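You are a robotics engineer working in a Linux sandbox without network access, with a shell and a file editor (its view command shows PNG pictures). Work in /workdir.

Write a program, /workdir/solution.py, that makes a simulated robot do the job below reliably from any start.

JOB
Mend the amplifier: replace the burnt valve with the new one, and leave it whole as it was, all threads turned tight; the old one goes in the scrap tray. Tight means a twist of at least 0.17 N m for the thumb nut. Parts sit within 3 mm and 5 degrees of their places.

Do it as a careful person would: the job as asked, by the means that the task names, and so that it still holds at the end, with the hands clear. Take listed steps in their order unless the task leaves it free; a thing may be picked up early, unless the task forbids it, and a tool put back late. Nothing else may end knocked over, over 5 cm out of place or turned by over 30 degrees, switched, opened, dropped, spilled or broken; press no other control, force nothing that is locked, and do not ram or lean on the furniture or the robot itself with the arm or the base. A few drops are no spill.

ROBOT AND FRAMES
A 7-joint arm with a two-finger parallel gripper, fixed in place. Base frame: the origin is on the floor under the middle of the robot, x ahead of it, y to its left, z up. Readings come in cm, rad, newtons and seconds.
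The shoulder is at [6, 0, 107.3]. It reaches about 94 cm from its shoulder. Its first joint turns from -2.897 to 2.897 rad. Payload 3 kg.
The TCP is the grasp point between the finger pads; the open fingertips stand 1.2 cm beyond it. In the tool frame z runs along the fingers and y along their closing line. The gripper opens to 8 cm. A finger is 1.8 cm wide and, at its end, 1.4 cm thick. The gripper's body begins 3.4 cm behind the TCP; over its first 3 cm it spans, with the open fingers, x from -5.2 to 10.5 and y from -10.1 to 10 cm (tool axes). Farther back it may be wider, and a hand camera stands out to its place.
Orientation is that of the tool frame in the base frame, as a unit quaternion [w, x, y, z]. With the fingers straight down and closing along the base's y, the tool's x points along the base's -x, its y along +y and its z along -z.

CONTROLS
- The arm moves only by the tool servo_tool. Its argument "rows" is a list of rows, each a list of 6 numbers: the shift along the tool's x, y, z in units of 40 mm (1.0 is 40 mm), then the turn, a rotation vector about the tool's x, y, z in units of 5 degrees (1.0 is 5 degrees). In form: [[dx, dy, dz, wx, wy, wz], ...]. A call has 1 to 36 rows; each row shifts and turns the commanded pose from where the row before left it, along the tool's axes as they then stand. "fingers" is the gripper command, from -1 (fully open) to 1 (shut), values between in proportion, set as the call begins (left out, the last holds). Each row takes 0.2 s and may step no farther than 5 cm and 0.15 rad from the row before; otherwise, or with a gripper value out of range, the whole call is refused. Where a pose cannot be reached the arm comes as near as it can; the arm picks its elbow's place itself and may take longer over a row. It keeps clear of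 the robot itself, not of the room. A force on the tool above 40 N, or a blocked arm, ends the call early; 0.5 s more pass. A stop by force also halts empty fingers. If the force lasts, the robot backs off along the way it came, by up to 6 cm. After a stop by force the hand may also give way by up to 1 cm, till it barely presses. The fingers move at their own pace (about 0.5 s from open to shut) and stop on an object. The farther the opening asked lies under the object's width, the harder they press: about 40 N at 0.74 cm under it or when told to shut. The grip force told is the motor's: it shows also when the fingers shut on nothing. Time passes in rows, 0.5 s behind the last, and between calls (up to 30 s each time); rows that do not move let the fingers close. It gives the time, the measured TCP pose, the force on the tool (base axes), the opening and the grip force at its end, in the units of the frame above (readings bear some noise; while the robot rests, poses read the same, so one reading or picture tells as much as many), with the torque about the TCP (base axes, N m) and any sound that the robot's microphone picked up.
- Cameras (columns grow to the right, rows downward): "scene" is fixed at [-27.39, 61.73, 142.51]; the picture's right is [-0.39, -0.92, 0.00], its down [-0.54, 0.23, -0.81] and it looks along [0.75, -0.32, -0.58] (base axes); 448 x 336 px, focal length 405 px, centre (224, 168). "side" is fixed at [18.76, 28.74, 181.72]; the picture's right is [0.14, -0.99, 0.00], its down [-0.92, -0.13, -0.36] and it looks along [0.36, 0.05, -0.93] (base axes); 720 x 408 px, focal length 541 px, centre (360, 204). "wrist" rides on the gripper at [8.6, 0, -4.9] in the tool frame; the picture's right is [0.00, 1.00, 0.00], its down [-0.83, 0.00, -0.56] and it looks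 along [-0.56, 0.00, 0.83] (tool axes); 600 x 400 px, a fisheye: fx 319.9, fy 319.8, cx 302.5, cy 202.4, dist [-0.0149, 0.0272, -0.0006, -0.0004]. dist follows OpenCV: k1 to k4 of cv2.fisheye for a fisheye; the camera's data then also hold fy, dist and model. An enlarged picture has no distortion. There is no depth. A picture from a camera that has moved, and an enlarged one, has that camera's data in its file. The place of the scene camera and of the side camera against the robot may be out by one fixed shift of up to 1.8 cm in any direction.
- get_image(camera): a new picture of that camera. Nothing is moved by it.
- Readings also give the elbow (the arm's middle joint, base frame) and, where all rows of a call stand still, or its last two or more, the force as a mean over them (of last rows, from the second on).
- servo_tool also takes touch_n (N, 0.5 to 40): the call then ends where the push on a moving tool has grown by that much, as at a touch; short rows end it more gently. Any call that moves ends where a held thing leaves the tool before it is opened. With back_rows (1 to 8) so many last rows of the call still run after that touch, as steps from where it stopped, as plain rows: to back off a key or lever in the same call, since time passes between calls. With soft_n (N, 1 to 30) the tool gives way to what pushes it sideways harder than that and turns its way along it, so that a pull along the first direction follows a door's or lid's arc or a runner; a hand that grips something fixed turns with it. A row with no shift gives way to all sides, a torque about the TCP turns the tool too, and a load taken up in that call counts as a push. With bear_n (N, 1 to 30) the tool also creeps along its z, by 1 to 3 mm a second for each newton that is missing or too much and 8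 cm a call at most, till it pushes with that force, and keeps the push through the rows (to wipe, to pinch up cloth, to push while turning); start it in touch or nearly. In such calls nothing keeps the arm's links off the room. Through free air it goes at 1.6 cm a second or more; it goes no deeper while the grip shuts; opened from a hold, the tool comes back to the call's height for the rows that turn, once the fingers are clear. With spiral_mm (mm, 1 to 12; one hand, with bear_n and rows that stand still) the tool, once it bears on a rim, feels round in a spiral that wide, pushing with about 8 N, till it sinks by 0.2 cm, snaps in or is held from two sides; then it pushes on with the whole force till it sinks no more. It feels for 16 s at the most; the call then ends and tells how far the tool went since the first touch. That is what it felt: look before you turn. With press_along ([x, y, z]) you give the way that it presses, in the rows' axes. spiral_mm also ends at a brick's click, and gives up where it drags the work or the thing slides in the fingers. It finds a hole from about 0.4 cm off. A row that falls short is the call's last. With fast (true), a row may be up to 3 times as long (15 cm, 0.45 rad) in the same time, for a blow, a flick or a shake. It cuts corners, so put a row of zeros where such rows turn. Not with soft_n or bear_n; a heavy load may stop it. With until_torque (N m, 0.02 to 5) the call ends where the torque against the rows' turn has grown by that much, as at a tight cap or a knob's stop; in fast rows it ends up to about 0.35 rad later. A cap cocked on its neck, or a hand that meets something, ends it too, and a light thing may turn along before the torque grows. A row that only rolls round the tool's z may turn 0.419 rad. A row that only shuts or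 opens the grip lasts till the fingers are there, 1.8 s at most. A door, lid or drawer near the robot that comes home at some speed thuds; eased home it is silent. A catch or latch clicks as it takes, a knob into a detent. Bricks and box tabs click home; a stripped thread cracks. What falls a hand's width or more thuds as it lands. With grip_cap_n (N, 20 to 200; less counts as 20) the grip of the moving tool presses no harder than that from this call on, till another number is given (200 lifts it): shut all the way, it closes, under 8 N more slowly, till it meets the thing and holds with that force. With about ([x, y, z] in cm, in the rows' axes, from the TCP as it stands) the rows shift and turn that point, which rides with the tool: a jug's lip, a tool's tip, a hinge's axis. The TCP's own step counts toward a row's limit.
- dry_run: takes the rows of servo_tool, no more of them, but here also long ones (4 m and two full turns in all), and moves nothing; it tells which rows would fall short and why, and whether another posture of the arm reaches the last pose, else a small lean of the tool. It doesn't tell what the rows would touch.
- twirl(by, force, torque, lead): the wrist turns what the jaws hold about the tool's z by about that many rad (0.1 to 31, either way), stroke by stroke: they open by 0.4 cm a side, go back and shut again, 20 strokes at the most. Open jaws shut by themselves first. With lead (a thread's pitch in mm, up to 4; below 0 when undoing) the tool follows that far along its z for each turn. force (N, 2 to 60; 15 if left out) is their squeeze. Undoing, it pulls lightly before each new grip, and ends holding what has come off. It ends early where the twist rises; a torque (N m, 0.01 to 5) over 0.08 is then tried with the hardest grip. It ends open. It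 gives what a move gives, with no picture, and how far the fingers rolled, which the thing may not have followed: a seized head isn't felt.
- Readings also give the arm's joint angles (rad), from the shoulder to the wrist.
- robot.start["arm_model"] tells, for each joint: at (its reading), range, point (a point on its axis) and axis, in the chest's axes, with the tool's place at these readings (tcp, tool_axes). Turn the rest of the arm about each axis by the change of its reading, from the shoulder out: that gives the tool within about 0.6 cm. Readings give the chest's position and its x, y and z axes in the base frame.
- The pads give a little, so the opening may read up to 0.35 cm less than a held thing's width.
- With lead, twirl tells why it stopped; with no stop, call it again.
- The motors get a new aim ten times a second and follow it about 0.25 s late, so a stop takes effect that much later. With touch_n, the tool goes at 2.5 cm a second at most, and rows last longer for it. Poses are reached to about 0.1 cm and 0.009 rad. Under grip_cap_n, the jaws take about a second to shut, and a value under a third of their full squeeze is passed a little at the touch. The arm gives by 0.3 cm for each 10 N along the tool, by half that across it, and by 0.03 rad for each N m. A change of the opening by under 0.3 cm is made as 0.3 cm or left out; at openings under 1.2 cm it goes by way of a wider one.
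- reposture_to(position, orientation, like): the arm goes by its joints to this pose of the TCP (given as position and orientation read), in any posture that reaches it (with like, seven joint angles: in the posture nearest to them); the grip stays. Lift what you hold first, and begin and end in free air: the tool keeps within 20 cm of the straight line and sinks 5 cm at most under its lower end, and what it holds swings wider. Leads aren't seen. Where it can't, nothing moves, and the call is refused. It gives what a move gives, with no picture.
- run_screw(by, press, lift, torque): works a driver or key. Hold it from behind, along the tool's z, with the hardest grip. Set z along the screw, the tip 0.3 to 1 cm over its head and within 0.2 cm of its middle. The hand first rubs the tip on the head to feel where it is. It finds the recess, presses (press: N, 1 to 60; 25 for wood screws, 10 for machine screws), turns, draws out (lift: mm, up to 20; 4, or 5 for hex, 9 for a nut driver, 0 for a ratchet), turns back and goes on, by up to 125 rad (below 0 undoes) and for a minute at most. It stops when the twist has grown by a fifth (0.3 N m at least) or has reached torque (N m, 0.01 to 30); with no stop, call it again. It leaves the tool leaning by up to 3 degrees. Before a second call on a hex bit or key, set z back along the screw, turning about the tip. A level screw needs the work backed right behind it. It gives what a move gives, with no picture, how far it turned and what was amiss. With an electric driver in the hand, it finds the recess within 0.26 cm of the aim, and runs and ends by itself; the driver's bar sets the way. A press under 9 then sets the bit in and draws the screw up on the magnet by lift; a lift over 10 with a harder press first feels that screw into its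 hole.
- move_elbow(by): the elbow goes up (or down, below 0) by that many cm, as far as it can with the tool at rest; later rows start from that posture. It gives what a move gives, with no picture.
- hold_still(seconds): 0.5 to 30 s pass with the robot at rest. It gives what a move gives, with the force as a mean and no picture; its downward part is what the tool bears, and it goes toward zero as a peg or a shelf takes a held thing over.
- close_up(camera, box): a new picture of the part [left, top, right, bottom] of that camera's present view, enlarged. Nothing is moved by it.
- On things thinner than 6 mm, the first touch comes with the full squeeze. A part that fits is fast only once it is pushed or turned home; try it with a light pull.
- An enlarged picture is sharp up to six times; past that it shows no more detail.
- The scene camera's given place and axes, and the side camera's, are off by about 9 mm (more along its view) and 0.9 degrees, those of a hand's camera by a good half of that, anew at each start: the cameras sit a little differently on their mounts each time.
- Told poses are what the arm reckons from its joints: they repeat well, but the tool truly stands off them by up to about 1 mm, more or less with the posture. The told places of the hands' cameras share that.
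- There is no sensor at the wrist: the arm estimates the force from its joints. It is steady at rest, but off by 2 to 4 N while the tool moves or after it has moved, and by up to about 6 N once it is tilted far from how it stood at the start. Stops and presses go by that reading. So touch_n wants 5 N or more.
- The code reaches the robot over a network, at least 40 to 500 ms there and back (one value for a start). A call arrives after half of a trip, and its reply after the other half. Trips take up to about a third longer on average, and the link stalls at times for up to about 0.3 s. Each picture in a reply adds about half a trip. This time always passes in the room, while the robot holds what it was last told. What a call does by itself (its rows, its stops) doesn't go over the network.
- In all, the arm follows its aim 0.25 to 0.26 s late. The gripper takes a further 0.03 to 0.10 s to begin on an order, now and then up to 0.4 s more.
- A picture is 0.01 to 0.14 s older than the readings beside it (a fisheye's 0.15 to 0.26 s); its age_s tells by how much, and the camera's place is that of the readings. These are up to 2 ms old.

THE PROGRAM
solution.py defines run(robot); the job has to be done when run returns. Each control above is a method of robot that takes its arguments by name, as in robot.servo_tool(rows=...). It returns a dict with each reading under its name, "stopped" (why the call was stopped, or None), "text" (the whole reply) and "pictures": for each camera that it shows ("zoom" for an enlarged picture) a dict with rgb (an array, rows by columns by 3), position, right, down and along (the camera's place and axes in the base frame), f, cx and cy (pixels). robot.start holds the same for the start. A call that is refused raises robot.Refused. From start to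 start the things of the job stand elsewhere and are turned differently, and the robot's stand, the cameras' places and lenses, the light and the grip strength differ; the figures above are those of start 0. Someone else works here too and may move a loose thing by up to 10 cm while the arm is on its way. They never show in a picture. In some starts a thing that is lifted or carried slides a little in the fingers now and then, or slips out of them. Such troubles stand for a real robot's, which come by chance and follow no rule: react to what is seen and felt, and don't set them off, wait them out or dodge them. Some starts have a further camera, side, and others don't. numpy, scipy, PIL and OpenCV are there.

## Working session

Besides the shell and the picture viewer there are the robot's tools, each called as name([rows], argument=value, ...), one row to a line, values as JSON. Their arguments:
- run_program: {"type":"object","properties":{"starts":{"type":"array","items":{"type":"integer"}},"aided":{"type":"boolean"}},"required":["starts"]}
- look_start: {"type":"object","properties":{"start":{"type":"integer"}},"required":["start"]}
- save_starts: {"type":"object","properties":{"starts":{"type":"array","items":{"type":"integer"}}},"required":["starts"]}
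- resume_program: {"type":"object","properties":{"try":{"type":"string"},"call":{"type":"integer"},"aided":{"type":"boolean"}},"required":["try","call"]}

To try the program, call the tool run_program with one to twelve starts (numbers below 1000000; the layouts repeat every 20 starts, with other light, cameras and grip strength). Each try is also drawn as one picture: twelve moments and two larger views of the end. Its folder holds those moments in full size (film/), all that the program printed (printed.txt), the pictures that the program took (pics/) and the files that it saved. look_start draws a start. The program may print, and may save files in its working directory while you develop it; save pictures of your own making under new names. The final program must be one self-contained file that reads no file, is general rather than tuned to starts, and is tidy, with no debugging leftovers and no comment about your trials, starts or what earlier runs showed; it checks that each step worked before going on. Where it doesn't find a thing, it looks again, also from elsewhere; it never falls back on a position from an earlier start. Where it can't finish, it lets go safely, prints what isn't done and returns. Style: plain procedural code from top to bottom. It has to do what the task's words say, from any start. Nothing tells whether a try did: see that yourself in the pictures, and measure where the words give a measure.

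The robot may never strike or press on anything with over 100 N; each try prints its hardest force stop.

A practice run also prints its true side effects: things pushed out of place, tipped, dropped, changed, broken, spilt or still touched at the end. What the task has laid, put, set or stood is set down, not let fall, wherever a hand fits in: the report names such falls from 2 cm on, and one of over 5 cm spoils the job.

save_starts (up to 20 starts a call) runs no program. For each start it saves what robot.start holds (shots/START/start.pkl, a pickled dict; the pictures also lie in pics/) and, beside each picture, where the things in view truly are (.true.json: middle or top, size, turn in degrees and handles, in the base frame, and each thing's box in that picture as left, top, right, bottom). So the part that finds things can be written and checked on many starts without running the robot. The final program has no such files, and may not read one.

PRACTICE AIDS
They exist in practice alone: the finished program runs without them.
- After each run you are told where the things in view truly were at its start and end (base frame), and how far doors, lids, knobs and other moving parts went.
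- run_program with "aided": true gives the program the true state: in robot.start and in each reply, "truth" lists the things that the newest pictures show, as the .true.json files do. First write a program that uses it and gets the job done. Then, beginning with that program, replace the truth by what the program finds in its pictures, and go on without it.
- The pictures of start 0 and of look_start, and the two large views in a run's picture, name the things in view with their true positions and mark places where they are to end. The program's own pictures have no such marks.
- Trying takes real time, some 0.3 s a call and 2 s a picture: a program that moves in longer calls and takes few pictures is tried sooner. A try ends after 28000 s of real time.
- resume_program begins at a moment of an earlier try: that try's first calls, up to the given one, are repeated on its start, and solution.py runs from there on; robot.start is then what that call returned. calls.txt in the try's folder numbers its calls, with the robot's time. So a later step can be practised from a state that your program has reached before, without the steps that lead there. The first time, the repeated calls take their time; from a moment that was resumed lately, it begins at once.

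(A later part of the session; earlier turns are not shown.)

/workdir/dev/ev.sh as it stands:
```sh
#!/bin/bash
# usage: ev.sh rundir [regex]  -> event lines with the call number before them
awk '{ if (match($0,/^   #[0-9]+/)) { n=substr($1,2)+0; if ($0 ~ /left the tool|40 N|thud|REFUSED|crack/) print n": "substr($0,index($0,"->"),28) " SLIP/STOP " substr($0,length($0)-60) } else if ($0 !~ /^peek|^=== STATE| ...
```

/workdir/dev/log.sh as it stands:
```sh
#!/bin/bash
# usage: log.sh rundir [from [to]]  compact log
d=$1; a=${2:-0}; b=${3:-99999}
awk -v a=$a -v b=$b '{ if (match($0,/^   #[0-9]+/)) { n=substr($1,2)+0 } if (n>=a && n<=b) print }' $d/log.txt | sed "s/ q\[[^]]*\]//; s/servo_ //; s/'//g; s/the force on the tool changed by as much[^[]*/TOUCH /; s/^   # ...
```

run_program(starts=[71,109,116,119,120,121,122,123,125,127,130,133], aided=true)

```text
start 71: the program ran to its end; ended at 1631 s after 576 calls; force stops 0; side effects: none; picture: runs/042_start71/film.png
truly, at the start (base frame, cm): retainer bar middle [56.8, 22.1, 88.4], turned -45.0 degrees; valve middle [54.2, 24.7, 83.2], turned -45.0 degrees; valve middle [38.0, 48.0, 75.5], turned -58.0 degrees; thumb nut middle [50.3, 28.6, 89.5], turned -45.0 degrees; thumb nut middle [63.3, 15.6, 89.5], turned -45.0 degrees; burnt valve middle [59.3, 19.6, 83.2], turned -45.0 degrees; scrap tray top [74.5, 3.0, 74.4], turned -45.0 degrees; valve holder middle [42.6, 45.0, 75.1], turned -71.0 degrees
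truly, at the end (base frame, cm): retainer bar middle [56.7, 22.0, 88.4], turned -45.0 degrees; valve middle [54.2, 24.6, 83.2], turned -45.0 degrees; valve middle [59.3, 19.5, 83.2], turned -91.0 degrees; thumb nut middle [50.2, 28.6, 89.5], turned 100.0 degrees; thumb nut middle [63.2, 15.6, 89.5], turned 78.0 degrees; burnt valve middle [73.4, 1.9, 75.9], turned 133.0 degrees; scrap tray top [74.5, 3.0, 74.4], turned -45.0 degrees; scrap tray middle [74.5, 3.0, 75.5], turned -45.0 degrees; valve amplifier middle [59.1, 24.4, 82.1], turned -45.0 degrees; amplifier leaflet middle [76.8, 40.0, 87.3], turned -48.0 degrees
sabotage new valve
Setback: the new valve slipped out of the fingers
sabotage left nut
Setback: the left nut slipped out of the fingers
sabotage new valve
Setback: the new valve slipped out of the fingers
sabotage bar
Setback: the bar slipped out of the fingers
The amplifier is mended.

start 109: the program ran to its end; ended at 1910 s after 717 calls; force stops 0; side effects: none; picture: runs/042_start109/film.png
truly, at the start (base frame, cm): retainer bar middle [63.9, 43.3, 88.4], turned -45.0 degrees; valve middle [61.3, 45.9, 83.2], turned -45.0 degrees; valve middle [43.5, 46.1, 75.5], turned -20.0 degrees; thumb nut middle [57.3, 49.9, 89.5], turned -45.0 degrees; thumb nut middle [70.4, 36.8, 89.5], turned -45.0 degrees; burnt valve middle [66.4, 40.8, 83.2], turned -45.0 degrees; scrap tray top [81.5, 24.3, 74.4], turned -45.0 degrees
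truly, at the end (base frame, cm): retainer bar middle [63.8, 43.3, 88.4], turned -45.0 degrees; valve middle [61.2, 45.9, 83.2], turned -45.0 degrees; valve middle [66.3, 40.8, 83.2], turned 179.0 degrees; thumb nut middle [57.3, 49.8, 89.5], turned 4.0 degrees; thumb nut middle [70.3, 36.8, 89.5], turned -37.0 degrees; burnt valve middle [81.6, 24.3, 75.9], turned 134.0 degrees; scrap tray top [81.5, 24.3, 74.4], turned -45.0 degrees; valve amplifier middle [66.1, 45.6, 82.1], turned -45.0 degrees; valve holder middle [47.8, 42.7, 75.1], turned -7.0 degrees; amplifier leaflet middle [93.6, 63.4, 87.3], turned -43.0 degrees; scrap tray middle [81.5, 24.3, 75.5], turned -45.0 degrees
sabotage bar
Setback: the bar slipped out of the fingers
Setback: the fingertips do not meet the bar
Setback: the fingertips do not meet the bar
Setback: the arm fell short of a pose
sabotage bar
Setback: the bar slipped out of the fingers
sabotage old valve
Setback: the old valve slipped out of the fingers
sabotage new valve
Setback: the new valve slipped out of the fingers
Setback: the left nut is no longer where it was
The amplifier is mended.

start 116: the program ran to its end; ended at 1575 s after 548 calls; force stops 0; side effects: none; picture: runs/042_start116/film.png
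truly, at the start (base frame, cm): retainer bar middle [56.8, 43.3, 88.4], turned -45.0 degrees; valve middle [54.2, 45.9, 83.2], turned -45.0 degrees; valve middle [47.0, 60.3, 75.5], turned -12.0 degrees; thumb nut middle [50.3, 49.9, 89.5], turned -45.0 degrees; thumb nut middle [63.3, 36.8, 89.5], turned -45.0 degrees; burnt valve middle [59.3, 40.8, 83.2], turned -45.0 degrees; scrap tray top [74.5, 24.3, 74.4], turned -45.0 degrees
truly, at the end (base frame, cm): retainer bar middle [56.8, 43.4, 88.4], turned -45.0 degrees; valve middle [54.2, 45.9, 83.2], turned -45.0 degrees; valve middle [59.3, 40.8, 83.2], turned 134.0 degrees; thumb nut middle [50.2, 49.8, 89.5], turned 82.0 degrees; thumb nut middle [63.3, 36.8, 89.5], turned 78.0 degrees; burnt valve middle [74.1, 24.6, 75.9], turned 117.0 degrees; scrap tray top [74.5, 24.3, 74.4], turned -45.0 degrees; valve amplifier middle [59.1, 45.7, 82.1], turned -45.0 degrees; valve holder middle [36.3, 58.2, 75.1], turned -45.0 degrees; amplifier leaflet middle [71.8, 71.8, 87.3], turned -46.0 degrees; scrap tray middle [74.5, 24.3, 75.5], turned -45.0 degrees
Setback: the bar is no longer where it was
sabotage bar
Setback: the bar slipped out of the fingers
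sabotage bar
Setback: the bar slipped out of the fingers
The amplifier is mended.

start 119: the program ran to its end; ended at 742 s after 309 calls; force stops 0; side effects: none; picture: runs/042_start119/film.png
truly, at the start (base frame, cm): retainer bar middle [25.7, -67.4, 88.4], turned -135.0 degrees; valve middle [28.2, -64.8, 83.2], turned -135.0 degrees; valve middle [41.7, -55.2, 75.5], turned 123.0 degrees; thumb nut middle [32.2, -60.9, 89.5], turned -135.0 degrees; thumb nut middle [19.2, -73.9, 89.5], turned -135.0 degrees; burnt valve middle [23.1, -69.9, 83.2], turned -135.0 degrees; scrap tray top [6.6, -85.1, 74.4], turned -135.0 degrees
truly, at the end (base frame, cm): retainer bar middle [25.7, -67.4, 88.4], turned -135.0 degrees; valve middle [28.2, -64.8, 83.2], turned -135.0 degrees; valve middle [40.5, -47.0, 79.3], turned -161.0 degrees; thumb nut middle [47.5, -32.6, 74.6], turned 29.0 degrees; thumb nut middle [55.9, -43.9, 74.6], turned -43.0 degrees; burnt valve middle [23.1, -69.9, 83.2], turned -135.0 degrees; scrap tray top [6.6, -85.1, 74.4], turned -135.0 degrees; valve holder middle [40.5, -46.9, 75.1], turned -135.0 degrees; knurled bushing middle [55.2, -24.3, 74.4], turned -135.0 degrees
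sabotage new valve
Setback: the new valve slipped out of the fingers
sabotage left nut
Setback: the left nut slipped out of the fingers
sabotage right nut
Setback: the right nut slipped out of the fingers
Setback: the arm fell short of a pose
Setback: the arm fell short of a pose
Setback: the arm fell short of a pose
Setback: the arm fell short of a pose
Setback: the arm fell short of a pose
Setback: the arm fell short of a pose
Setback: the arm fell short of a pose
Setback: the arm fell short of a pose
Setback: the arm fell short of a pose
Setback: the arm fell short of a pose
Setback: the arm fell short of a pose
Setback: the arm fell short of a pose
Setback: the arm fell short of a pose
Setback: the arm fell short of a pose
Setback: the arm fell short of a pose
Setback: the arm fell short of a pose
Setback: the arm fell short of a pose
Setback: the arm fell short of a pose
Setback: the arm fell short of a pose
Setback: the arm fell short of a pose
Setback: the arm fell short of a pose
Setback: the arm fell short of a pose
Setback: the arm fell short of a pose
Setback: the arm fell short of a pose
Setback: the arm fell short of a pose
Setback: the arm fell short of a pose
Setback: the arm fell short of a pose
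Setback: the arm fell short of a pose
Setback: the arm fell short of a pose
Setback: the arm fell short of a pose
Setback: the arm fell short of a pose
Setback: the arm fell short of a pose
Setback: the arm fell short of a pose
Setback: the arm fell short of a pose
Setback: the arm fell short of a pose
Setback: the arm fell short of a pose
Setback: the arm fell short of a pose
Setback: the arm fell short of a pose
Setback: the arm fell short of a pose
Setback: the arm fell short of a pose
Setback: the arm fell short of a pose
Setback: the arm fell short of a pose
Setback: the arm fell short of a pose
Setback: the arm fell short of a pose
Setback: the arm fell short of a pose
Setback: the arm fell short of a pose
Setback: the arm fell short of a pose
Setback: the arm fell short of a pose
Setback: the arm fell short of a pose
Setback: the arm fell short of a pose
Setback: the arm fell short of a pose
Not done: take off the right nut; take off the bar; find the burnt valve; lay the burnt valve in the scrap tray; plug in the new valve; put the bar back; put the left nut back; put the right nut back; tighten the left nut; tighten the right nut; see that the burnt valve is still in the tray; look the amplifier over

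start 120: the program ran to its end; ended at 1545 s after 610 calls; force stops 0; side effects: none; picture: runs/042_start120/film.png
truly, at the start (base frame, cm): retainer bar middle [53.2, 39.8, 88.4], turned -45.0 degrees; valve middle [50.7, 42.4, 83.2], turned -45.0 degrees; valve middle [25.7, 62.0, 75.5], turned 104.0 degrees; thumb nut middle [46.7, 46.3, 89.5], turned -45.0 degrees; thumb nut middle [59.8, 33.3, 89.5], turned -45.0 degrees; burnt valve middle [55.8, 37.3, 83.2], turned -45.0 degrees; scrap tray top [70.9, 20.7, 74.4], turned -45.0 degrees; knurled bushing middle [6.5, 65.6, 74.4], turned -45.0 degrees
truly, at the end (base frame, cm): retainer bar middle [53.2, 39.9, 88.4], turned -45.0 degrees; valve middle [50.7, 42.3, 83.2], turned -45.0 degrees; valve middle [55.7, 37.2, 83.2], turned 91.0 degrees; thumb nut middle [46.7, 46.3, 89.5], turned -167.0 degrees; thumb nut middle [59.7, 33.3, 89.5], turned 146.0 degrees; burnt valve middle [70.7, 20.4, 75.9], turned -45.0 degrees; scrap tray top [70.9, 20.7, 74.4], turned -45.0 degrees; valve amplifier middle [55.5, 42.1, 82.1], turned -45.0 degrees; scrap tray middle [70.9, 20.7, 75.5], turned -45.0 degrees; amplifier leaflet middle [78.9, 60.9, 87.3], turned -36.0 degrees; valve holder middle [32.8, 54.7, 75.1], turned -45.0 degrees
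sabotage left nut
Setback: the left nut slipped out of the fingers
Setback: the left nut slipped out of the fingers
sabotage left nut
Setback: the left nut slipped out of the fingers
Setback: the left nut is no longer where it was
Setback: the left nut slipped out of the fingers
sabotage right nut
Setback: the right nut slipped out of the fingers
sabotage right nut
Setback: the right nut slipped out of the fingers
Setback: the bar slipped out of the fingers
The amplifier is mended.

start 121: the program ran to its end; ended at 1491 s after 572 calls; force stops 0; side effects: none; picture: runs/042_start121/film.png
truly, at the start (base frame, cm): retainer bar middle [32.8, -46.2, 88.4], turned -135.0 degrees; valve middle [35.3, -43.6, 83.2], turned -135.0 degrees; valve middle [36.6, -25.4, 75.5], turned -147.0 degrees; thumb nut middle [39.3, -39.7, 89.5], turned -135.0 degrees; thumb nut middle [26.3, -52.7, 89.5], turned -135.0 degrees; burnt valve middle [30.2, -48.7, 83.2], turned -135.0 degrees; scrap tray top [13.7, -63.8, 74.4], turned -135.0 degrees; valve holder middle [47.6, -25.6, 75.1], turned -135.0 degrees; valve amplifier middle [35.1, -48.5, 82.1], turned -135.0 degrees
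truly, at the end (base frame, cm): retainer bar middle [32.8, -46.1, 88.4], turned -135.0 degrees; valve middle [35.3, -43.5, 83.2], turned -135.0 degrees; valve middle [30.2, -48.6, 83.2], turned -136.0 degrees; thumb nut middle [39.2, -39.6, 89.5], turned 167.0 degrees; thumb nut middle [26.2, -52.6, 89.5], turned 166.0 degrees; burnt valve middle [14.0, -64.1, 75.9], turned 58.0 degrees; scrap tray top [13.7, -63.8, 74.4], turned -135.0 degrees; valve amplifier middle [35.0, -48.4, 82.1], turned -135.0 degrees; scrap tray middle [13.7, -63.8, 75.5], turned -135.0 degrees; amplifier leaflet middle [59.7, -59.1, 87.3], turned -135.0 degrees; valve holder middle [47.6, -25.7, 75.1], turned -135.0 degrees
sabotage left nut
Setback: the left nut slipped out of the fingers
sabotage new valve
Setback: the new valve slipped out of the fingers
sabotage left nut
Setback: the left nut slipped out of the fingers
The amplifier is mended.

start 122: the program ran to its end; ended at 1205 s after 619 calls; force stops 0; side effects: retainer nut on the floor; picture: runs/042_start122/film.png
truly, at the start (base frame, cm): retainer bar middle [63.9, 22.1, 88.4], turned -45.0 degrees; valve middle [61.3, 24.7, 83.2], turned -45.0 degrees; valve middle [53.3, 15.8, 75.5], turned -43.0 degrees; thumb nut middle [57.4, 28.6, 89.5], turned -45.0 degrees; thumb nut middle [70.4, 15.6, 89.5], turned -45.0 degrees; burnt valve middle [66.4, 19.6, 83.2], turned -45.0 degrees; scrap tray top [81.5, 3.0, 74.4], turned -45.0 degrees
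truly, at the end (base frame, cm): retainer bar middle [63.8, 22.1, 88.4], turned -45.0 degrees; valve middle [61.3, 24.7, 83.2], turned -45.0 degrees; valve middle [43.4, 37.1, 79.3], turned -74.0 degrees; thumb nut middle [79.0, -13.0, 1.3], turned -12.0 degrees; thumb nut middle [70.4, 15.6, 89.5], turned -45.0 degrees; burnt valve middle [66.4, 19.6, 83.2], turned -45.0 degrees; scrap tray top [81.5, 3.0, 74.4], turned -45.0 degrees; scrap tray middle [81.5, 3.0, 75.5], turned -45.0 degrees
sabotage new valve
Setback: the new valve slipped out of the fingers
Setback: the left nut slipped out of the fingers
Setback: the left nut was not found
Setback: the left nut was not found
Setback: the left nut was not found
Setback: the left nut was not found
Setback: the left nut was not found
Setback: the left nut was not found
Setback: the left nut was not found
Setback: the left nut was not found
Setback: the left nut was not found
Setback: the left nut was not found
Setback: the left nut was not found
Setback: the left nut was not found
Setback: the left nut was not found
Not done: take off the left nut; take off the right nut; take off the bar; find the burnt valve; lay the burnt valve in the scrap tray; plug in the new valve; put the bar back; put the left nut back; put the right nut back; tighten the left nut; tighten the right nut; see that the burnt valve is still in the tray; look the amplifier over

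start 123: the program ran to its end; ended at 1568 s after 570 calls; force stops 0; side effects: none; picture: runs/042_start123/film.png
truly, at the start (base frame, cm): retainer bar middle [56.8, 29.2, 88.4], turned -45.0 degrees; valve middle [54.2, 31.7, 83.2], turned -45.0 degrees; valve middle [38.5, 52.5, 75.5], turned -93.0 degrees; thumb nut middle [50.3, 35.7, 89.5], turned -45.0 degrees; thumb nut middle [63.3, 22.7, 89.5], turned -45.0 degrees; burnt valve middle [59.3, 26.6, 83.2], turned -45.0 degrees; scrap tray top [74.5, 10.1, 74.4], turned -45.0 degrees; valve amplifier middle [59.1, 31.5, 82.1], turned -45.0 degrees
truly, at the end (base frame, cm): retainer bar middle [56.7, 29.2, 88.4], turned -45.0 degrees; valve middle [54.2, 31.7, 83.2], turned -45.0 degrees; valve middle [59.3, 26.6, 83.2], turned 44.0 degrees; thumb nut middle [50.2, 35.7, 89.5], turned 85.0 degrees; thumb nut middle [63.2, 22.7, 89.5], turned -11.0 degrees; burnt valve middle [75.0, 10.8, 75.9], turned 150.0 degrees; scrap tray top [74.5, 10.1, 74.4], turned -45.0 degrees; valve amplifier middle [59.1, 31.5, 82.1], turned -45.0 degrees; scrap tray middle [74.5, 10.1, 75.5], turned -45.0 degrees; amplifier leaflet middle [83.8, 41.2, 87.3], turned -52.0 degrees; valve holder middle [36.3, 44.1, 75.1], turned -45.0 degrees
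sabotage new valve
Setback: the new valve slipped out of the fingers
sabotage new valve
Setback: the new valve slipped out of the fingers
sabotage left nut
Setback: the left nut slipped out of the fingers
sabotage right nut
Setback: the right nut slipped out of the fingers
The amplifier is mended.

start 125: the program ran to its end; ended at 1594 s after 505 calls; force stops 0; side effects: none; picture: runs/042_start125/film.png
truly, at the start (base frame, cm): retainer bar middle [36.3, -49.7, 88.4], turned -135.0 degrees; valve middle [38.8, -47.1, 83.2], turned -135.0 degrees; valve middle [58.4, -35.4, 75.5], turned -165.0 degrees; thumb nut middle [42.8, -43.2, 89.5], turned -135.0 degrees; thumb nut middle [29.8, -56.2, 89.5], turned -135.0 degrees; burnt valve middle [33.7, -52.2, 83.2], turned -135.0 degrees; scrap tray top [17.2, -67.4, 74.4], turned -135.0 degrees; valve holder middle [51.1, -29.2, 75.1], turned -135.0 degrees
truly, at the end (base frame, cm): retainer bar middle [36.3, -49.6, 88.4], turned -135.0 degrees; valve middle [38.8, -47.1, 83.2], turned -135.0 degrees; valve middle [33.7, -52.2, 83.2], turned -179.0 degrees; thumb nut middle [42.8, -43.1, 89.5], turned -81.0 degrees; thumb nut middle [29.8, -56.1, 89.5], turned 5.0 degrees; burnt valve middle [17.1, -67.5, 75.9], turned -150.0 degrees; scrap tray top [17.2, -67.4, 74.4], turned -135.0 degrees; valve amplifier middle [38.6, -52.0, 82.1], turned -135.0 degrees; amplifier leaflet middle [48.3, -74.5, 87.3], turned -133.0 degrees; scrap tray middle [17.2, -67.4, 75.5], turned -135.0 degrees; valve holder middle [51.1, -29.2, 75.1], turned -135.0 degrees
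sabotage right nut
Setback: the right nut slipped out of the fingers
sabotage old valve
Setback: the old valve slipped out of the fingers
sabotage old valve
Setback: the old valve slipped out of the fingers
sabotage bar
Setback: the bar slipped out of the fingers
The amplifier is mended.

start 127: the program ran to its end; ended at 1113 s after 550 calls; force stops 0; side effects: none; picture: runs/042_start127/film.png
truly, at the start (base frame, cm): retainer bar middle [39.8, -60.3, 88.4], turned -135.0 degrees; valve middle [42.4, -57.8, 83.2], turned -135.0 degrees; valve middle [53.4, -39.2, 75.5], turned 72.0 degrees; thumb nut middle [46.3, -53.8, 89.5], turned -135.0 degrees; thumb nut middle [33.3, -66.8, 89.5], turned -135.0 degrees; burnt valve middle [37.3, -62.9, 83.2], turned -135.0 degrees; scrap tray top [20.7, -78.0, 74.4], turned -135.0 degrees
truly, at the end (base frame, cm): retainer bar middle [39.8, -60.3, 88.4], turned -135.0 degrees; valve middle [42.4, -57.8, 83.2], turned -135.0 degrees; valve middle [55.4, -34.2, 79.3], turned -53.0 degrees; thumb nut middle [98.4, -43.6, 75.3], turned -5.0 degrees; thumb nut middle [33.3, -66.8, 89.5], turned -135.0 degrees; burnt valve middle [37.3, -62.9, 83.2], turned -135.0 degrees; scrap tray top [20.7, -78.0, 74.4], turned -135.0 degrees; scrap tray middle [20.7, -78.0, 75.5], turned -135.0 degrees
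sabotage left nut
Setback: the left nut slipped out of the fingers
Setback: the left nut slipped out of the fingers
Setback: the left nut was not found
Setback: the left nut was not found
Setback: the left nut was not found
Setback: the left nut was not found
Setback: the left nut was not found
Setback: the left nut was not found
Setback: the left nut was not found
Setback: the left nut was not found
Setback: the left nut was not found
Setback: the left nut was not found
Setback: the left nut was not found
Setback: the left nut was not found
Not done: take off the left nut; take off the right nut; take off the bar; find the burnt valve; lay the burnt valve in the scrap tray; plug in the new valve; put the bar back; put the left nut back; put the right nut back; tighten the left nut; tighten the right nut; see that the burnt valve is still in the tray; look the amplifier over

start 130: the program ran to its end; ended at 1650 s after 557 calls; force stops 1, the hardest at 41 N; side effects: none; picture: runs/042_start130/film.png
truly, at the start (base frame, cm): retainer bar middle [56.8, 29.2, 88.4], turned -45.0 degrees; valve middle [54.2, 31.7, 83.2], turned -45.0 degrees; valve middle [36.2, 29.5, 75.5], turned -60.0 degrees; thumb nut middle [50.3, 35.7, 89.5], turned -45.0 degrees; thumb nut middle [63.3, 22.7, 89.5], turned -45.0 degrees; burnt valve middle [59.3, 26.7, 83.2], turned -45.0 degrees; scrap tray top [74.5, 10.1, 74.4], turned -45.0 degrees
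truly, at the end (base frame, cm): retainer bar middle [56.7, 29.2, 88.4], turned -45.0 degrees; valve middle [54.2, 31.7, 83.2], turned -45.0 degrees; valve middle [59.2, 26.6, 83.2], turned 179.0 degrees; thumb nut middle [50.2, 35.7, 89.5], turned 158.0 degrees; thumb nut middle [63.2, 22.7, 89.5], turned -6.0 degrees; burnt valve middle [74.5, 10.2, 75.9], turned -48.0 degrees; scrap tray top [74.5, 10.1, 74.4], turned -45.0 degrees; scrap tray middle [74.5, 10.1, 75.5], turned -45.0 degrees; valve amplifier middle [59.0, 31.5, 82.1], turned -45.0 degrees; amplifier leaflet middle [78.1, 53.8, 87.3], turned -42.0 degrees
sabotage new valve
Setback: the new valve slipped out of the fingers
sabotage new valve
Setback: the new valve slipped out of the fingers
sabotage left nut
Setback: the left nut slipped out of the fingers
sabotage old valve
Setback: the old valve slipped out of the fingers
The amplifier is mended.

start 133: the program ran to its end; ended at 1602 s after 639 calls; force stops 0; side effects: none; picture: runs/042_start133/film.png
truly, at the start (base frame, cm): retainer bar middle [53.2, 39.8, 88.4], turned -45.0 degrees; valve middle [50.7, 42.4, 83.2], turned -45.0 degrees; valve middle [45.5, 58.2, 75.5], turned -33.0 degrees; thumb nut middle [46.7, 46.3, 89.5], turned -45.0 degrees; thumb nut middle [59.8, 33.3, 89.5], turned -45.0 degrees; burnt valve middle [55.8, 37.3, 83.2], turned -45.0 degrees; scrap tray top [70.9, 20.7, 74.4], turned -45.0 degrees
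truly, at the end (base frame, cm): retainer bar middle [53.2, 39.7, 88.4], turned -45.0 degrees; valve middle [50.6, 42.3, 83.2], turned -45.0 degrees; valve middle [55.7, 37.2, 83.2], turned -46.0 degrees; thumb nut middle [46.7, 46.3, 89.5], turned -76.0 degrees; thumb nut middle [59.7, 33.3, 89.5], turned 110.0 degrees; burnt valve middle [70.4, 20.3, 75.9], turned -46.0 degrees; scrap tray top [70.9, 20.7, 74.4], turned -45.0 degrees; scrap tray middle [70.9, 20.7, 75.5], turned -45.0 degrees; valve amplifier middle [55.5, 42.1, 82.1], turned -45.0 degrees; amplifier leaflet middle [65.3, 63.8, 87.3], turned -43.0 degrees
sabotage new valve
Setback: the new valve slipped out of the fingers
sabotage new valve
Setback: the new valve slipped out of the fingers
Setback: the bar is no longer where it was
sabotage bar
Setback: the bar slipped out of the fingers
sabotage bar
Setback: the bar slipped out of the fingers
The amplifier is mended.
```

```bash
cd /workdir && for s in 122 127 119; do echo == $s; W=140 dev/ev.sh runs/042_start$s | grep -v "search\|=== step\|!!! mishap the left nut was not\|fell short" | head -40; done
```

```text
== 122
48: survey tray [26.1 -0.4 1.5] 0.68
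48: survey holder [-24.9 -4. 1.1] 0.87
48: survey new valve [ -2.9 -12. 1.6] 0.87
48: clutter 121 -50.0 front -21.0
55: sight holder [-24.95 -4.1 1.1 ] [179.6 -0. ] 0.82 0.79 T[-25.1 -4. 1.1] 0 t0
61: sight new valve [ -2.96 -11.98 1.57] [-98. -0.] 0.79 0.71 T[ -3. -11.9 1.5] 2 t92
65: still there new valve 0.87 0.7
68: park new valve [-38. -2.7 1.8] 0 -90
69: !!! SABOTAGE new valve [ -8.8 -10.2 7.5]
71: !!! mishap the new valve slipped out of the fingers
79: sight holder [-24.97 -4.1 1.1 ] [179.8 -0. ] 0.82 0.79 T[-25.1 -4. 1.1] 0 t0
88: sight new valve [ -8.47 -10.35 1.57] [-97.3 -0. ] 0.83 0.74 T[ -8.6 -10.3 1.5] 1 t93
92: still there new valve 0.78 0.72
95: park new valve [-38. -2.7 1.8] 15 -90
106: sight new valve [-37.86 -3.2 1.57] [-91.5 -0. ] 0.79 0.71 T[-38. -3.3 1.5] 8 t93
110: still there new valve 1.0 0.84
116: grip check -10 0.58 0.48
118: still there holder 0.68 0.77
128: sight new valve [-24.91 -3.99 5.35] [45.2 90. ] 0.74 0.68 T[-25. -4. 5.3] -27 t0
170: -> [-9.33, 0.03, 19.38] F[-0 SLIP/STOP anded pose is now the measured one thud [follow<rise<unscrew]
170: !!! mishap the left nut slipped out of the fingers
173: -> [-9.35, 0.02, 22.37] F[-0 SLIP/STOP 0.44, 0.93, -3.63] thud, thud [raise_elbow<travel<look_from]
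187: sight left nut [ 8.02 -20.85 1.63] [90.9 -0. ] 0.12 0.12 T[ 35.5 -14.1 -72.7] 33 t90
208: sight left nut [-28.85 -3.54 3.43] [218.6 -0. ] 0.2 0.17 T[ 35.5 -14.1 -72.7] 33 t90
226: sight left nut [ 9.32 -20.99 1.63] [102.4 -0. ] 0.14 0.14 T[ 35.5 -14.1 -72.7] 33 t90
245: sight left nut [-23.65 -1.02 3.43] [181.7 -0. ] 0.1 0.1 T[ 35.5 -14.1 -72.7] 33 t90
271: sight left nut [-21.51 -3.67 3.43] [156. -0.] 0.13 0.12 T[ 35.5 -14.1 -72.7] 33 t90
280: sight left nut [-29.44 -2.14 3.43] [177.6 -0. ] 0.19 0.15 T[ 35.5 -14.1 -72.7] 33 t90
298: sight left nut [ 8.82 -20.88 1.63] [90.9 -0. ] 0.1 0.1 T[ 35.5 -14.1 -72.7] 33 t90
329: sight left nut [ 7.7 -20.92 1.63] [79.5 -0. ] 0.09 0.09 T[ 35.5 -14.1 -72.7] 33 t90
370: sight left nut [-28.79 -3.42 3.43] [-123.2 -0. ] 0.18 0.15 T[ 35.5 -14.1 -72.7] 33 t90
410: sight left nut [-21.77 -3.55 3.43] [45.4 -0. ] 0.18 0.14 T[ 35.5 -14.1 -72.7] 33 t90
433: sight left nut [-29.44 -2.19 3.43] [178.9 -0. ] 0.21 0.17 T[ 35.5 -14.1 -72.7] 33 t90
451: sight left nut [ 12.78 -20.99 1.63] [90.9 -0. ] 0.13 0.13 T[ 35.5 -14.1 -72.7] 33 t90
469: sight left nut [-27.27 -4.31 3.43] [189.8 -0. ] 0.2 0.16 T[ 35.5 -14.1 -72.7] 33 t90
486: sight left nut [ 9.59 -20.97 1.63] [102.4 -0. ] 0.12 0.12 T[ 35.5 -14.1 -72.7] 33 t90
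507: sight left nut [-23.74 -0.86 2.85] [45.1 90. ] 0.1 0.1 T[ 35.5 -14.1 -72.7] 33 t90
540: sight left nut [-28.13 -4.03 3.43] [ 4.7 -0. ] 0.23 0.18 T[ 35.5 -14.1 -72.7] 33 t90
558: sight left nut [ 10.87 -21. 1.63] [102.4 -0. ] 0.12 0.12 T[ 35.5 -14.1 -72.7] 33 t90
576: sight left nut [-27.33 -4.23 3.43] [177.4 -0. ] 0.22 0.18 T[ 35.5 -14.1 -72.7] 33 t90
== 127
49: survey tray [26.1 -0.5 1.5] 0.68
49: survey holder [-29.5 -7.6 1.1] 0.79
49: survey new valve [-24.4 -5.5 1.6] 0.85
49: clutter 120 -50.0 front -20.999999999999993
55: sight holder [-29.58 -7.68 1.1 ] [164.6 -0. ] 0.75 0.73 T[-29.7 -7.6 1.1] -14 t0
61: sight new valve [-24.44 -5.39 1.57] [109.7 -0. ] 0.75 0.68 T[-24.6 -5.3 1.5] -152 t93
61: nudge new valve [-0.6 1.9 0. ] [-0.6 1.9 0. ] [ 0. 0. -1.] False False
65: still there new valve 0.83 0.81
79: sight new valve [-24.97 -3.84 1.57] [110.1 -0. ] 0.76 0.7 T[-25.1 -3.7 1.5] -152 t93
83: still there new valve 0.91 0.79
86: park new valve [-39. 2.7 1.7] -15 90
97: sight new valve [-39.87 0.97 1.57] [61.3 -0. ] 0.77 0.68 T[-40. 1. 1.5] 157 t93
101: still there new valve 1.0 0.82
107: grip check 0 0.53 0.53
109: still there holder 0.68 0.59
120: sight new valve [-29.46 -7.45 5.35] [135.1 90. ] 0.68 0.62 T[-29.5 -7.4 5.3] 82 t0
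164: park left nut [-40. 4. 1.5] 0 0
165: !!! SABOTAGE left nut [-9.3 -4.3 18.8]
166: -> [-9.26, -4.24, 18.79] F[1 SLIP/STOP 3, 0.34, 1.89, -0.18, 0.86, -3.65] thud [follow<travel<park]
167: !!! mishap the left nut slipped out of the fingers
178: sight left nut [-9.24 -4.34 6.15] [135. 90.] 0.88 0.75 T[-9.3 -4.3 6.2] 141 t0
182: still there left nut 0.94 0.84
185: -> [-9.25, -4.75, 10.12] F[0 SLIP/STOP commanded pose is now the measured one [follow<rise<pick_up]
185: !!! mishap the left nut slipped out of the fingers
196: sight left nut [-26.05 -9.11 3.43] [-18.8 -0. ] 0.14 0.14 T[-53.3 29.7 1.3] 129 t90
249: sight left nut [-25.76 -7.72 3.43] [-37.8 -0. ] 0.19 0.16 T[-53.3 29.7 1.3] 129 t90
281: sight left nut [-25.47 -6.99 2.85] [135. -90.] 0.14 0.14 T[-53.3 29.7 1.3] 129 t90
335: sight left nut [-26.04 -9.54 2.85] [135. 90.] 0.11 0.11 T[-53.3 29.7 1.3] 129 t90
385: sight left nut [-26.03 -8.76 3.43] [-4.7 -0. ] 0.22 0.19 T[-53.3 29.7 1.3] 129 t90
394: sight left nut [-25.82 -9.84 3.43] [249.6 -0. ] 0.15 0.15 T[-53.3 29.7 1.3] 129 t90
423: sight left nut [-25.77 -7.9 3.43] [ 2.4 -0. ] 0.19 0.18 T[-53.3 29.7 1.3] 129 t90
432: sight left nut [-25.69 -9.96 3.43] [-40.5 -0. ] 0.14 0.12 T[-53.3 29.7 1.3] 129 t90
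448: sight left nut [ 9.6 0.53 16.13] [38.5 -0. ] 0.13 0.13 T[-53.3 29.7 1.3] 129 t90
465: sight left nut [-25.67 -7.32 3.43] [145. -0.] 0.21 0.17 T[-53.3 29.7 1.3] 129 t90
474: sight left nut [-26.2 -9.45 2.85] [135. -90.] 0.15 0.15 T[-53.3 29.7 1.3] 129 t90
508: sight left nut [-24.73 -6.27 3.43] [40.2 -0. ] 0.2 0.16 T[-53.3 29.7 1.3] 129 t90
550: cpu 135
== 119
49: survey tray [26.1 -0.5 1.5] 0.72
49: survey holder [-25. -4.1 1.1] 0.85
49: survey new valve [-19.9 2.6 1.6] 0.78
49: clutter 114 -50.0 front -20.999999999999993
55: sight holder [-24.92 -4.07 1.1 ] [270. -0.] 0.8 0.78 T[-24.9 -4. 1.1] 0 t0
61: sight new valve [-19.96 2.71 1.57] [163.4 -0. ] 0.81 0.73 T[-19.9 2.7 1.5] -101 t92
65: still there new valve 0.96 0.82
68: park new valve [-38.7 3.3 2.1] -30 90
69: !!! SABOTAGE new valve [-36.4 3.1 7.2]
71: !!! mishap the new valve slipped out of the fingers
79: sight holder [-24.89 -4.05 1.1 ] [269.9 -0. ] 0.79 0.73 T[-24.9 -4. 1.1] 0 t0
88: sight new valve [-37.64 3.52 1.57] [152.9 -0. ] 0.81 0.71 T[-37.6 3.6 1.5] -113 t92
92: still there new valve 1.0 0.84
99: grip check -10 0.61 0.55
101: still there holder 0.62 0.87
112: sight new valve [-24.88 -3.99 5.35] [135.1 90. ] 0.7 0.64 T[-24.9 -3.9 5.3] -25 t0
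155: park left nut [-38. 5. 1.5] 0 0
156: !!! SABOTAGE left nut [-9.2 -2.1 18.7]
157: -> [-9.26, -2.19, 18.74] F[- SLIP/STOP 46, 0.3, 1.84, -0.18, 0.87, -3.64] thud [follow<travel<park]
158: !!! mishap the left nut slipped out of the fingers
169: sight left nut [ -9.24 -13.92 0.65] [134.9 90. ] 0.84 0.7 T[ -9.3 -13.8 0.6] 148 t0
173: still there left nut 1.0 0.84
179: park left nut [-40. -9. 1.5] 0 0
190: sight left nut [-40.04 -9.06 0.65] [134.9 90. ] 0.83 0.74 T[-40.1 -9.1 0.6] 163 t0
200: park right nut [-38. 5. 1.5] 0 0
201: !!! SABOTAGE right nut [-6.5 -4. 17.4]
202: -> [-6.48, -4.05, 17.34] F[- SLIP/STOP 6, 0.26, 1.87, -0.15, 0.83, -3.26] thud [follow<travel<park]
203: !!! mishap the right nut slipped out of the fingers
214: sight right nut [-6.46 -4.08 6.15] [134.9 90. ] 0.89 0.8 T[-6.5 -3.9 6.2] 91 t0
218: still there right nut 0.79 0.83
221: park right nut [-38. 5.3 1.7] 27 0
309: cpu 32
```

```bash
cd /workdir && W=230 dev/log.sh runs/042_start119 214 232; echo; W=230 dev/log.sh runs/042_start122 160 174; echo; W=230 dev/log.sh runs/042_start127 178 188; cat tmp/slips.py; python3 tmp/slips.py 'runs/0[34]*_start*' | tail -70
```

```text
#214 get_image {camera: wrist} [look<look_from<look_at]
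sight right nut [-6.46 -4.08 6.15] [134.9 90. ] 0.89 0.8 T[-6.5 -3.9 6.2] 91 t0
#215 648s {rows: 1,fingers: -0.11} -> [-2.73,-6.12,17.61] F[0.3,0.3,-0.4] Mz0.03 w4.53 g0 [fingers<reach_for<pick_up]
#216 652s {rows: 15} -> [-6.44,-4.05,11.7] F[0.1,-1.0,0.0] Mz0.17 w4.53 g0 [follow<travel<reach_for]
#217 653s hold_s {seconds: 0.5} -> [-6.43,-4.06,11.7] F[0.4,-1.0,-0.5] Mz0.17 w4.53 g0 [rest<look<still_there]
#218 get_image {camera: wrist} [look<still_there<reach_for]
still there right nut 0.79 0.83
#219 657s {rows: 16,touch_n: 6} -> [-6.46,-4.1,7.11] F[0.8,-0.6,-0.4] Mz0.20 w4.53 g0 [follow<feel<reach_for]
#220 658s {rows: 1,fingers: 1.0} -> [-6.46,-4.09,7.11] F[0.8,-0.6,-0.5] Mz0.20 w2.40 g40 [fingers<grip<grip]
#221 659s {rows: 2} -> [-6.49,-4.09,10.15] F[0.3,-1.1,-2.3] Mz0.10 w2.40 g40 [follow<rise<pick_up]
park right nut [-38. 5.3 1.7] 27 0
#222 660s move_e {by: 30} -> [-6.47,-4.07,10.16] F[0.3,-1.0,-2.0] Mz0.23 w2.40 g40 [raise_elbow<travel<park]
#223 665s {rows: 20} -> [-37.94,5.35,6.74] F[0.2,0.8,-1.0] Mz0.12 w2.40 g40 [follow<travel<park]
#224 668s {rows: 11,touch_n: 6} -> [-37.96,5.31,2.92] F[-0.7,0.1,0.2] Mz0.20 w2.40 g40 [follow<feel<set_down]
#225 670s {rows: 15,touch_n: 6} -> [-37.96,5.29,1.67] F[0.0,0.1,0.8] Mz0.19 w2.40 g40 stopped in row 11: TOUCH [follow<feel<set_down]
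#226 671s {rows: 1,fingers: 0.03} -> [-37.95,5.3,1.67] F[0.0,-0.1,0.5] Mz0.18 w3.90 g0 [fingers<release<set_down]
#227 673s {rows: 3} -> [-37.99,5.32,5.72] F[0.9,-0.7,-1.3] Mz0.16 w3.90 g0 [follow<rise<set_down]
#228 674s move_e {by: 30} -> [-38.01,5.32,5.7] F[1.0,-0.7,-1.3] Mz0.15 w3.90 g0 [raise_elbow<travel<look_from]
#229 674s {rows: 5} -> [-38.01,5.46,6.17] F[0.3,-0.2,-0.6] Mz0.08 w3.90 g0 [follow<travel<look_from]
!!! mishap the arm fell short of a pose
#230 675s {rows: 1,fingers: -0.12} -> [-38.01,5.48,6.2] F[0.3,-0.2,-1.1] Mz0.05 w4.50 g0 [fingers<get_clear]
#231 677s {rows: 3} -> [-37.99,5.3,8.19] F[1.8,-0.5,-1.2] Mz-0.02 w4.50 g0 [follow<get_clear]
=== step take_nut_off (1,)
#232 677s {rows: 8} -> [-37.94,5.18,8.14] F[1.5,0.1,-0.9] Mz0.04 w4.50 g0 [follow<travel<look_from]
!!! mishap the arm fell short of a pose

#160 238s {rows: 2} -> [9.26,0.05,19.46] F[0.8,0.6,-1.5] Mz-0.05 w4.51 g0 [follow<rise<feel_studs]
=== STATE 6 call 160
=== step take_nut_off (-1,)
#161 240s {rows: 1,fingers: 0.0} -> [9.28,0.06,19.46] F[0.7,0.8,-1.5] Mz-0.04 w4.00 g0 [fingers<reach_for<unscrew]
#162 242s {rows: 8} -> [-9.18,-0.06,20.87] F[1.0,-0.3,-0.1] Mz-0.01 w4.00 g0 [follow<travel<reach_for]
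#163 246s {rows: 16,touch_n: 6} -> [-9.21,0.04,16.32] F[0.5,2.2,0.8] Mz0.10 w4.00 g0 [follow<feel<reach_for]
#164 309s twirl {by: -31,force: 20,lead: -1.0} -> [-9.23,-0.02,16.54] F[-0.9,1.4,1.0] Mz-0.15 w3.84 g0 [twirl<unscrew<take_nut_off]
#165 314s {rows: 23} -> [-9.23,-0.06,16.53] F[-0.8,0.4,0.4] Mz0.01 w3.84 g0 [follow<unscrew<take_nut_off]
#166 377s twirl {by: -31,force: 20,lead: -1.0} -> [-9.25,0.03,16.77] F[-0.3,1.8,0.3] Mz-0.10 w3.84 g0 [twirl<unscrew<take_nut_off]
#167 382s {rows: 23} -> [-9.23,0.04,16.78] F[1.6,1.1,0.3] Mz-0.08 w3.84 g0 [follow<unscrew<take_nut_off]
#168 418s twirl {by: -31,force: 20,lead: -1.0} -> [-9.29,0.04,17.36] F[0.0,0.5,0.1] Mz-0.24 w2.44 g18 it has come off its thread and is still held [twirl<unscrew<take_nut_off]
#169 418s {rows: 1,fingers: 1.0} -> [-9.3,0.05,17.47] F[0.8,-0.1,-0.3] Mz-0.10 w2.42 g37 [fingers<grip<grip]
#170 420s {rows: 2} -> [-9.33,0.03,19.38] F[-0.6,0.3,-0.7] Mz-0.16 w0.00 g27 stopped in row 2: the held thing left the tool; the commanded pose is now the measured one thud [follow<rise<unscrew]
!!! mishap the left nut slipped out of the fingers
#171 420s {rows: 1,fingers: -0.12} -> [-9.33,0.04,19.4] F[-0.7,0.1,-0.4] Mz-0.18 w4.46 g0 [fingers<get_clear]
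#172 422s {rows: 3} -> [-9.37,0.03,22.4] F[-0.1,0.5,-0.5] Mz0.01 w4.46 g0 [follow<get_clear]
=== step take_nut_off (-1,)
#173 423s move_e {by: 30} -> [-9.35,0.02,22.37] F[-0.2,0.6,-0.7] Mz0.06 w4.46 g0 thud,thud [raise_elbow<travel<look_from]
#174 425s {rows: 10} -> [-12.51,-5.58,26.51] F[1.9,0.7,1.2] Mz0.12 w4.46 g0 [follow<travel<look_from]

#178 get_image {camera: wrist} [look<look_from<look_at]
sight left nut [-9.24 -4.34 6.15] [135. 90.] 0.88 0.75 T[-9.3 -4.3 6.2] 141 t0
#179 441s {rows: 1,fingers: -0.11} -> [-5.56,-6.34,17.62] F[0.6,0.3,-1.1] Mz0.01 w4.50 g0 [fingers<reach_for<pick_up]
#180 444s {rows: 11} -> [-9.16,-4.86,11.69] F[-0.3,1.1,-0.6] Mz-0.01 w4.50 g0 [follow<travel<reach_for]
#181 445s hold_s {seconds: 0.5} -> [-9.16,-4.86,11.71] F[-0.2,1.1,-0.8] Mz0.00 w4.50 g0 [rest<look<still_there]
#182 get_image {camera: wrist} [look<still_there<reach_for]
still there left nut 0.94 0.84
#183 449s {rows: 16,touch_n: 6} -> [-9.28,-4.74,7.09] F[3.1,0.0,1.2] Mz0.08 w4.50 g0 [follow<feel<reach_for]
#184 450s {rows: 1,fingers: 1.0} -> [-9.28,-4.74,7.08] F[3.1,0.1,1.1] Mz0.05 w2.38 g44 [fingers<grip<grip]
#185 451s {rows: 2} -> [-9.25,-4.75,10.12] F[0.9,-0.5,-0.1] Mz0.02 w0.00 g34 stopped in row 2: the held thing left the tool; the commanded pose is now the measured one [follow<rise<pick_up]
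!!! mishap the left nut slipped out of the fingers
#186 453s {rows: 1,fingers: -0.12} -> [-9.25,-4.75,10.11] F[0.9,-0.5,-0.1] Mz0.02 w4.53 g0 [fingers<get_clear]
#187 454s {rows: 3} -> [-9.3,-4.81,13.05] F[0.4,2.2,-1.4] Mz0.03 w4.53 g0 [follow<get_clear]
=== step take_nut_off (-1,)
#188 456s {rows: 8} -> [-9.24,1.62,26.48] F[0.6,1.1,-0.8] Mz0.03 w4.53 g0 [follow<travel<look_from]
import glob,re,numpy as np,sys
tot=0
for run in sorted(glob.glob(sys.argv[1])):
    g=None; sab=False; lifts=0; out=[]
    for line in open(run+'/log.txt'):
        mm=re.match(r'   #(\d+) (\d+)s (.*?) -> \[([^]]*)\]',line)
        if 'SABOTAGE' in line: sab=True
        if mm:
            p=np.array([float(x) for x in mm.group(4).split(',')]); t=int(mm.group(2))
            if '[fingers<grip' in line and not re.search('feel_studs|tighten',line): g=(p,t); way=0; last=p; sab=False; calls=0
            elif g is not None: way+=np.linalg.norm(p-last); last=p; calls+=1
            who=line[line.rindex('[')+1:-2]; row=re.search(r"'rows': (\d+).*stopped in row (\d+)",line)
        mm=re.match(r'!!! mishap the (.*) slipped',line)
        if mm and not sab: out.append('%s dt%d d%s %s'%(mm.group(1),t-g[1],(p-g[0]).round().astype(int).tolist(),'<'.join(who.split('<')[1:])))
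    if out: print(run[5:].replace('_start','s'),' | '.join(out))
030s1 new valve dt3 d[0, 0, 3] pick_up<stand_new_valve
030s19 new valve dt3 d[0, 0, 4] put_in_holder<stand_new_valve
031s13 new valve dt6 d[-9, -10, 4] park<stand_new_valve
031s17 bar dt8 d[36, -4, 4] park<take_bar_off | bar dt4 d[0, 0, 11] lower_onto<put_bar_on
031s3 left nut dt5 d[17, -3, 12] lower_onto<put_nut_on | left nut dt4 d[0, 0, 9] lower_onto<put_nut_on
033s13 left nut dt1 d[0, 0, 2] rise<take_nut_off
033s2 old valve dt8 d[2, 0, 8] travel<scrap_old_valve | bar dt5 d[-24, 9, 13] travel<lower_onto | bar dt2 d[0, 0, 3] travel<park
034s1 new valve dt2 d[0, 0, 3] rise<pick_up | new valve dt5 d[7, 1, 6] travel<plug_new_valve
034s19 new valve dt1 d[0, 0, 3] rise<pick_up
034s3 right nut dt1 d[0, 0, 2] rise<unscrew
035s11 bar dt6 d[18, 9, 17] travel<lower_onto | bar dt6 d[-11, 1, 4] travel<park
035s26 left nut dt3 d[9, -4, 4] travel<lower_onto
035s29 bar dt6 d[-9, -2, 11] travel<park
038s11 new valve dt3 d[0, 0, 3] travel<park | bar dt2 d[0, 0, 4] take_bar_off
038s19 bar dt2 d[0, 0, 4] take_bar_off | left nut dt3 d[-12, -5, 3] travel<park | left nut dt4 d[14, -5, 10] travel<lower_onto
038s25 right nut dt6 d[1, -1, 4] travel<park
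038s26 left nut dt5 d[-15, 0, 5] travel<park
038s47 new valve dt3 d[0, 0, 3] travel<park
038s58 bar dt6 d[-1, -8, 3] travel<park
039s62 left nut dt1 d[0, 0, 3] rise<pick_up | left nut dt3 d[11, -5, 4] travel<lower_onto | left nut dt4 d[7, -3, 11] travel<lower_onto
039s63 bar dt5 d[0, -8, -1] travel<park
039s68 left nut dt4 d[11, -5, 3] travel<lower_onto | left nut dt5 d[10, -4, 10] travel<lower_onto
040s72 left nut dt2 d[0, 0, 3] rise<pick_up | left nut dt3 d[8, -2, 3] travel<lower_onto
040s79 bar dt3 d[-3, -1, 6] travel<park
040s80 left nut dt2 d[5, -1, 4] travel<lower_onto
040s93 new valve dt3 d[6, -1, 6] travel<plug_new_valve | left nut dt2 d[5, 1, 3] travel<lower_onto
041s104 right nut dt5 d[0, -6, -4] travel<park
041s107 bar dt13 d[3, -9, 1] feel<set_down | old valve dt7 d[2, -8, 3] travel<scrap_old_valve | left nut dt1 d[0, 0, 3] rise<pick_up | left nut dt2 d[0, 0, 3] travel<lower_onto
041s65 right nut dt1 d[0, 0, 3] rise<pick_up
041s93 new valve dt1 d[0, 0, 3] rise<pick_up | new valve dt1 d[0, 0, 3] rise<pick_up | right nut dt2 d[-9, 1, 4] travel<lower_onto
042s120 left nut dt6 d[-13, 0, 10] travel<park | left nut dt1 d[0, 0, 3] rise<pick_up | bar dt1 d[0, 0, 2] take_bar_off
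042s122 left nut dt2 d[0, 0, 2] rise<unscrew
042s127 left nut dt1 d[0, 0, 3] rise<pick_up
```

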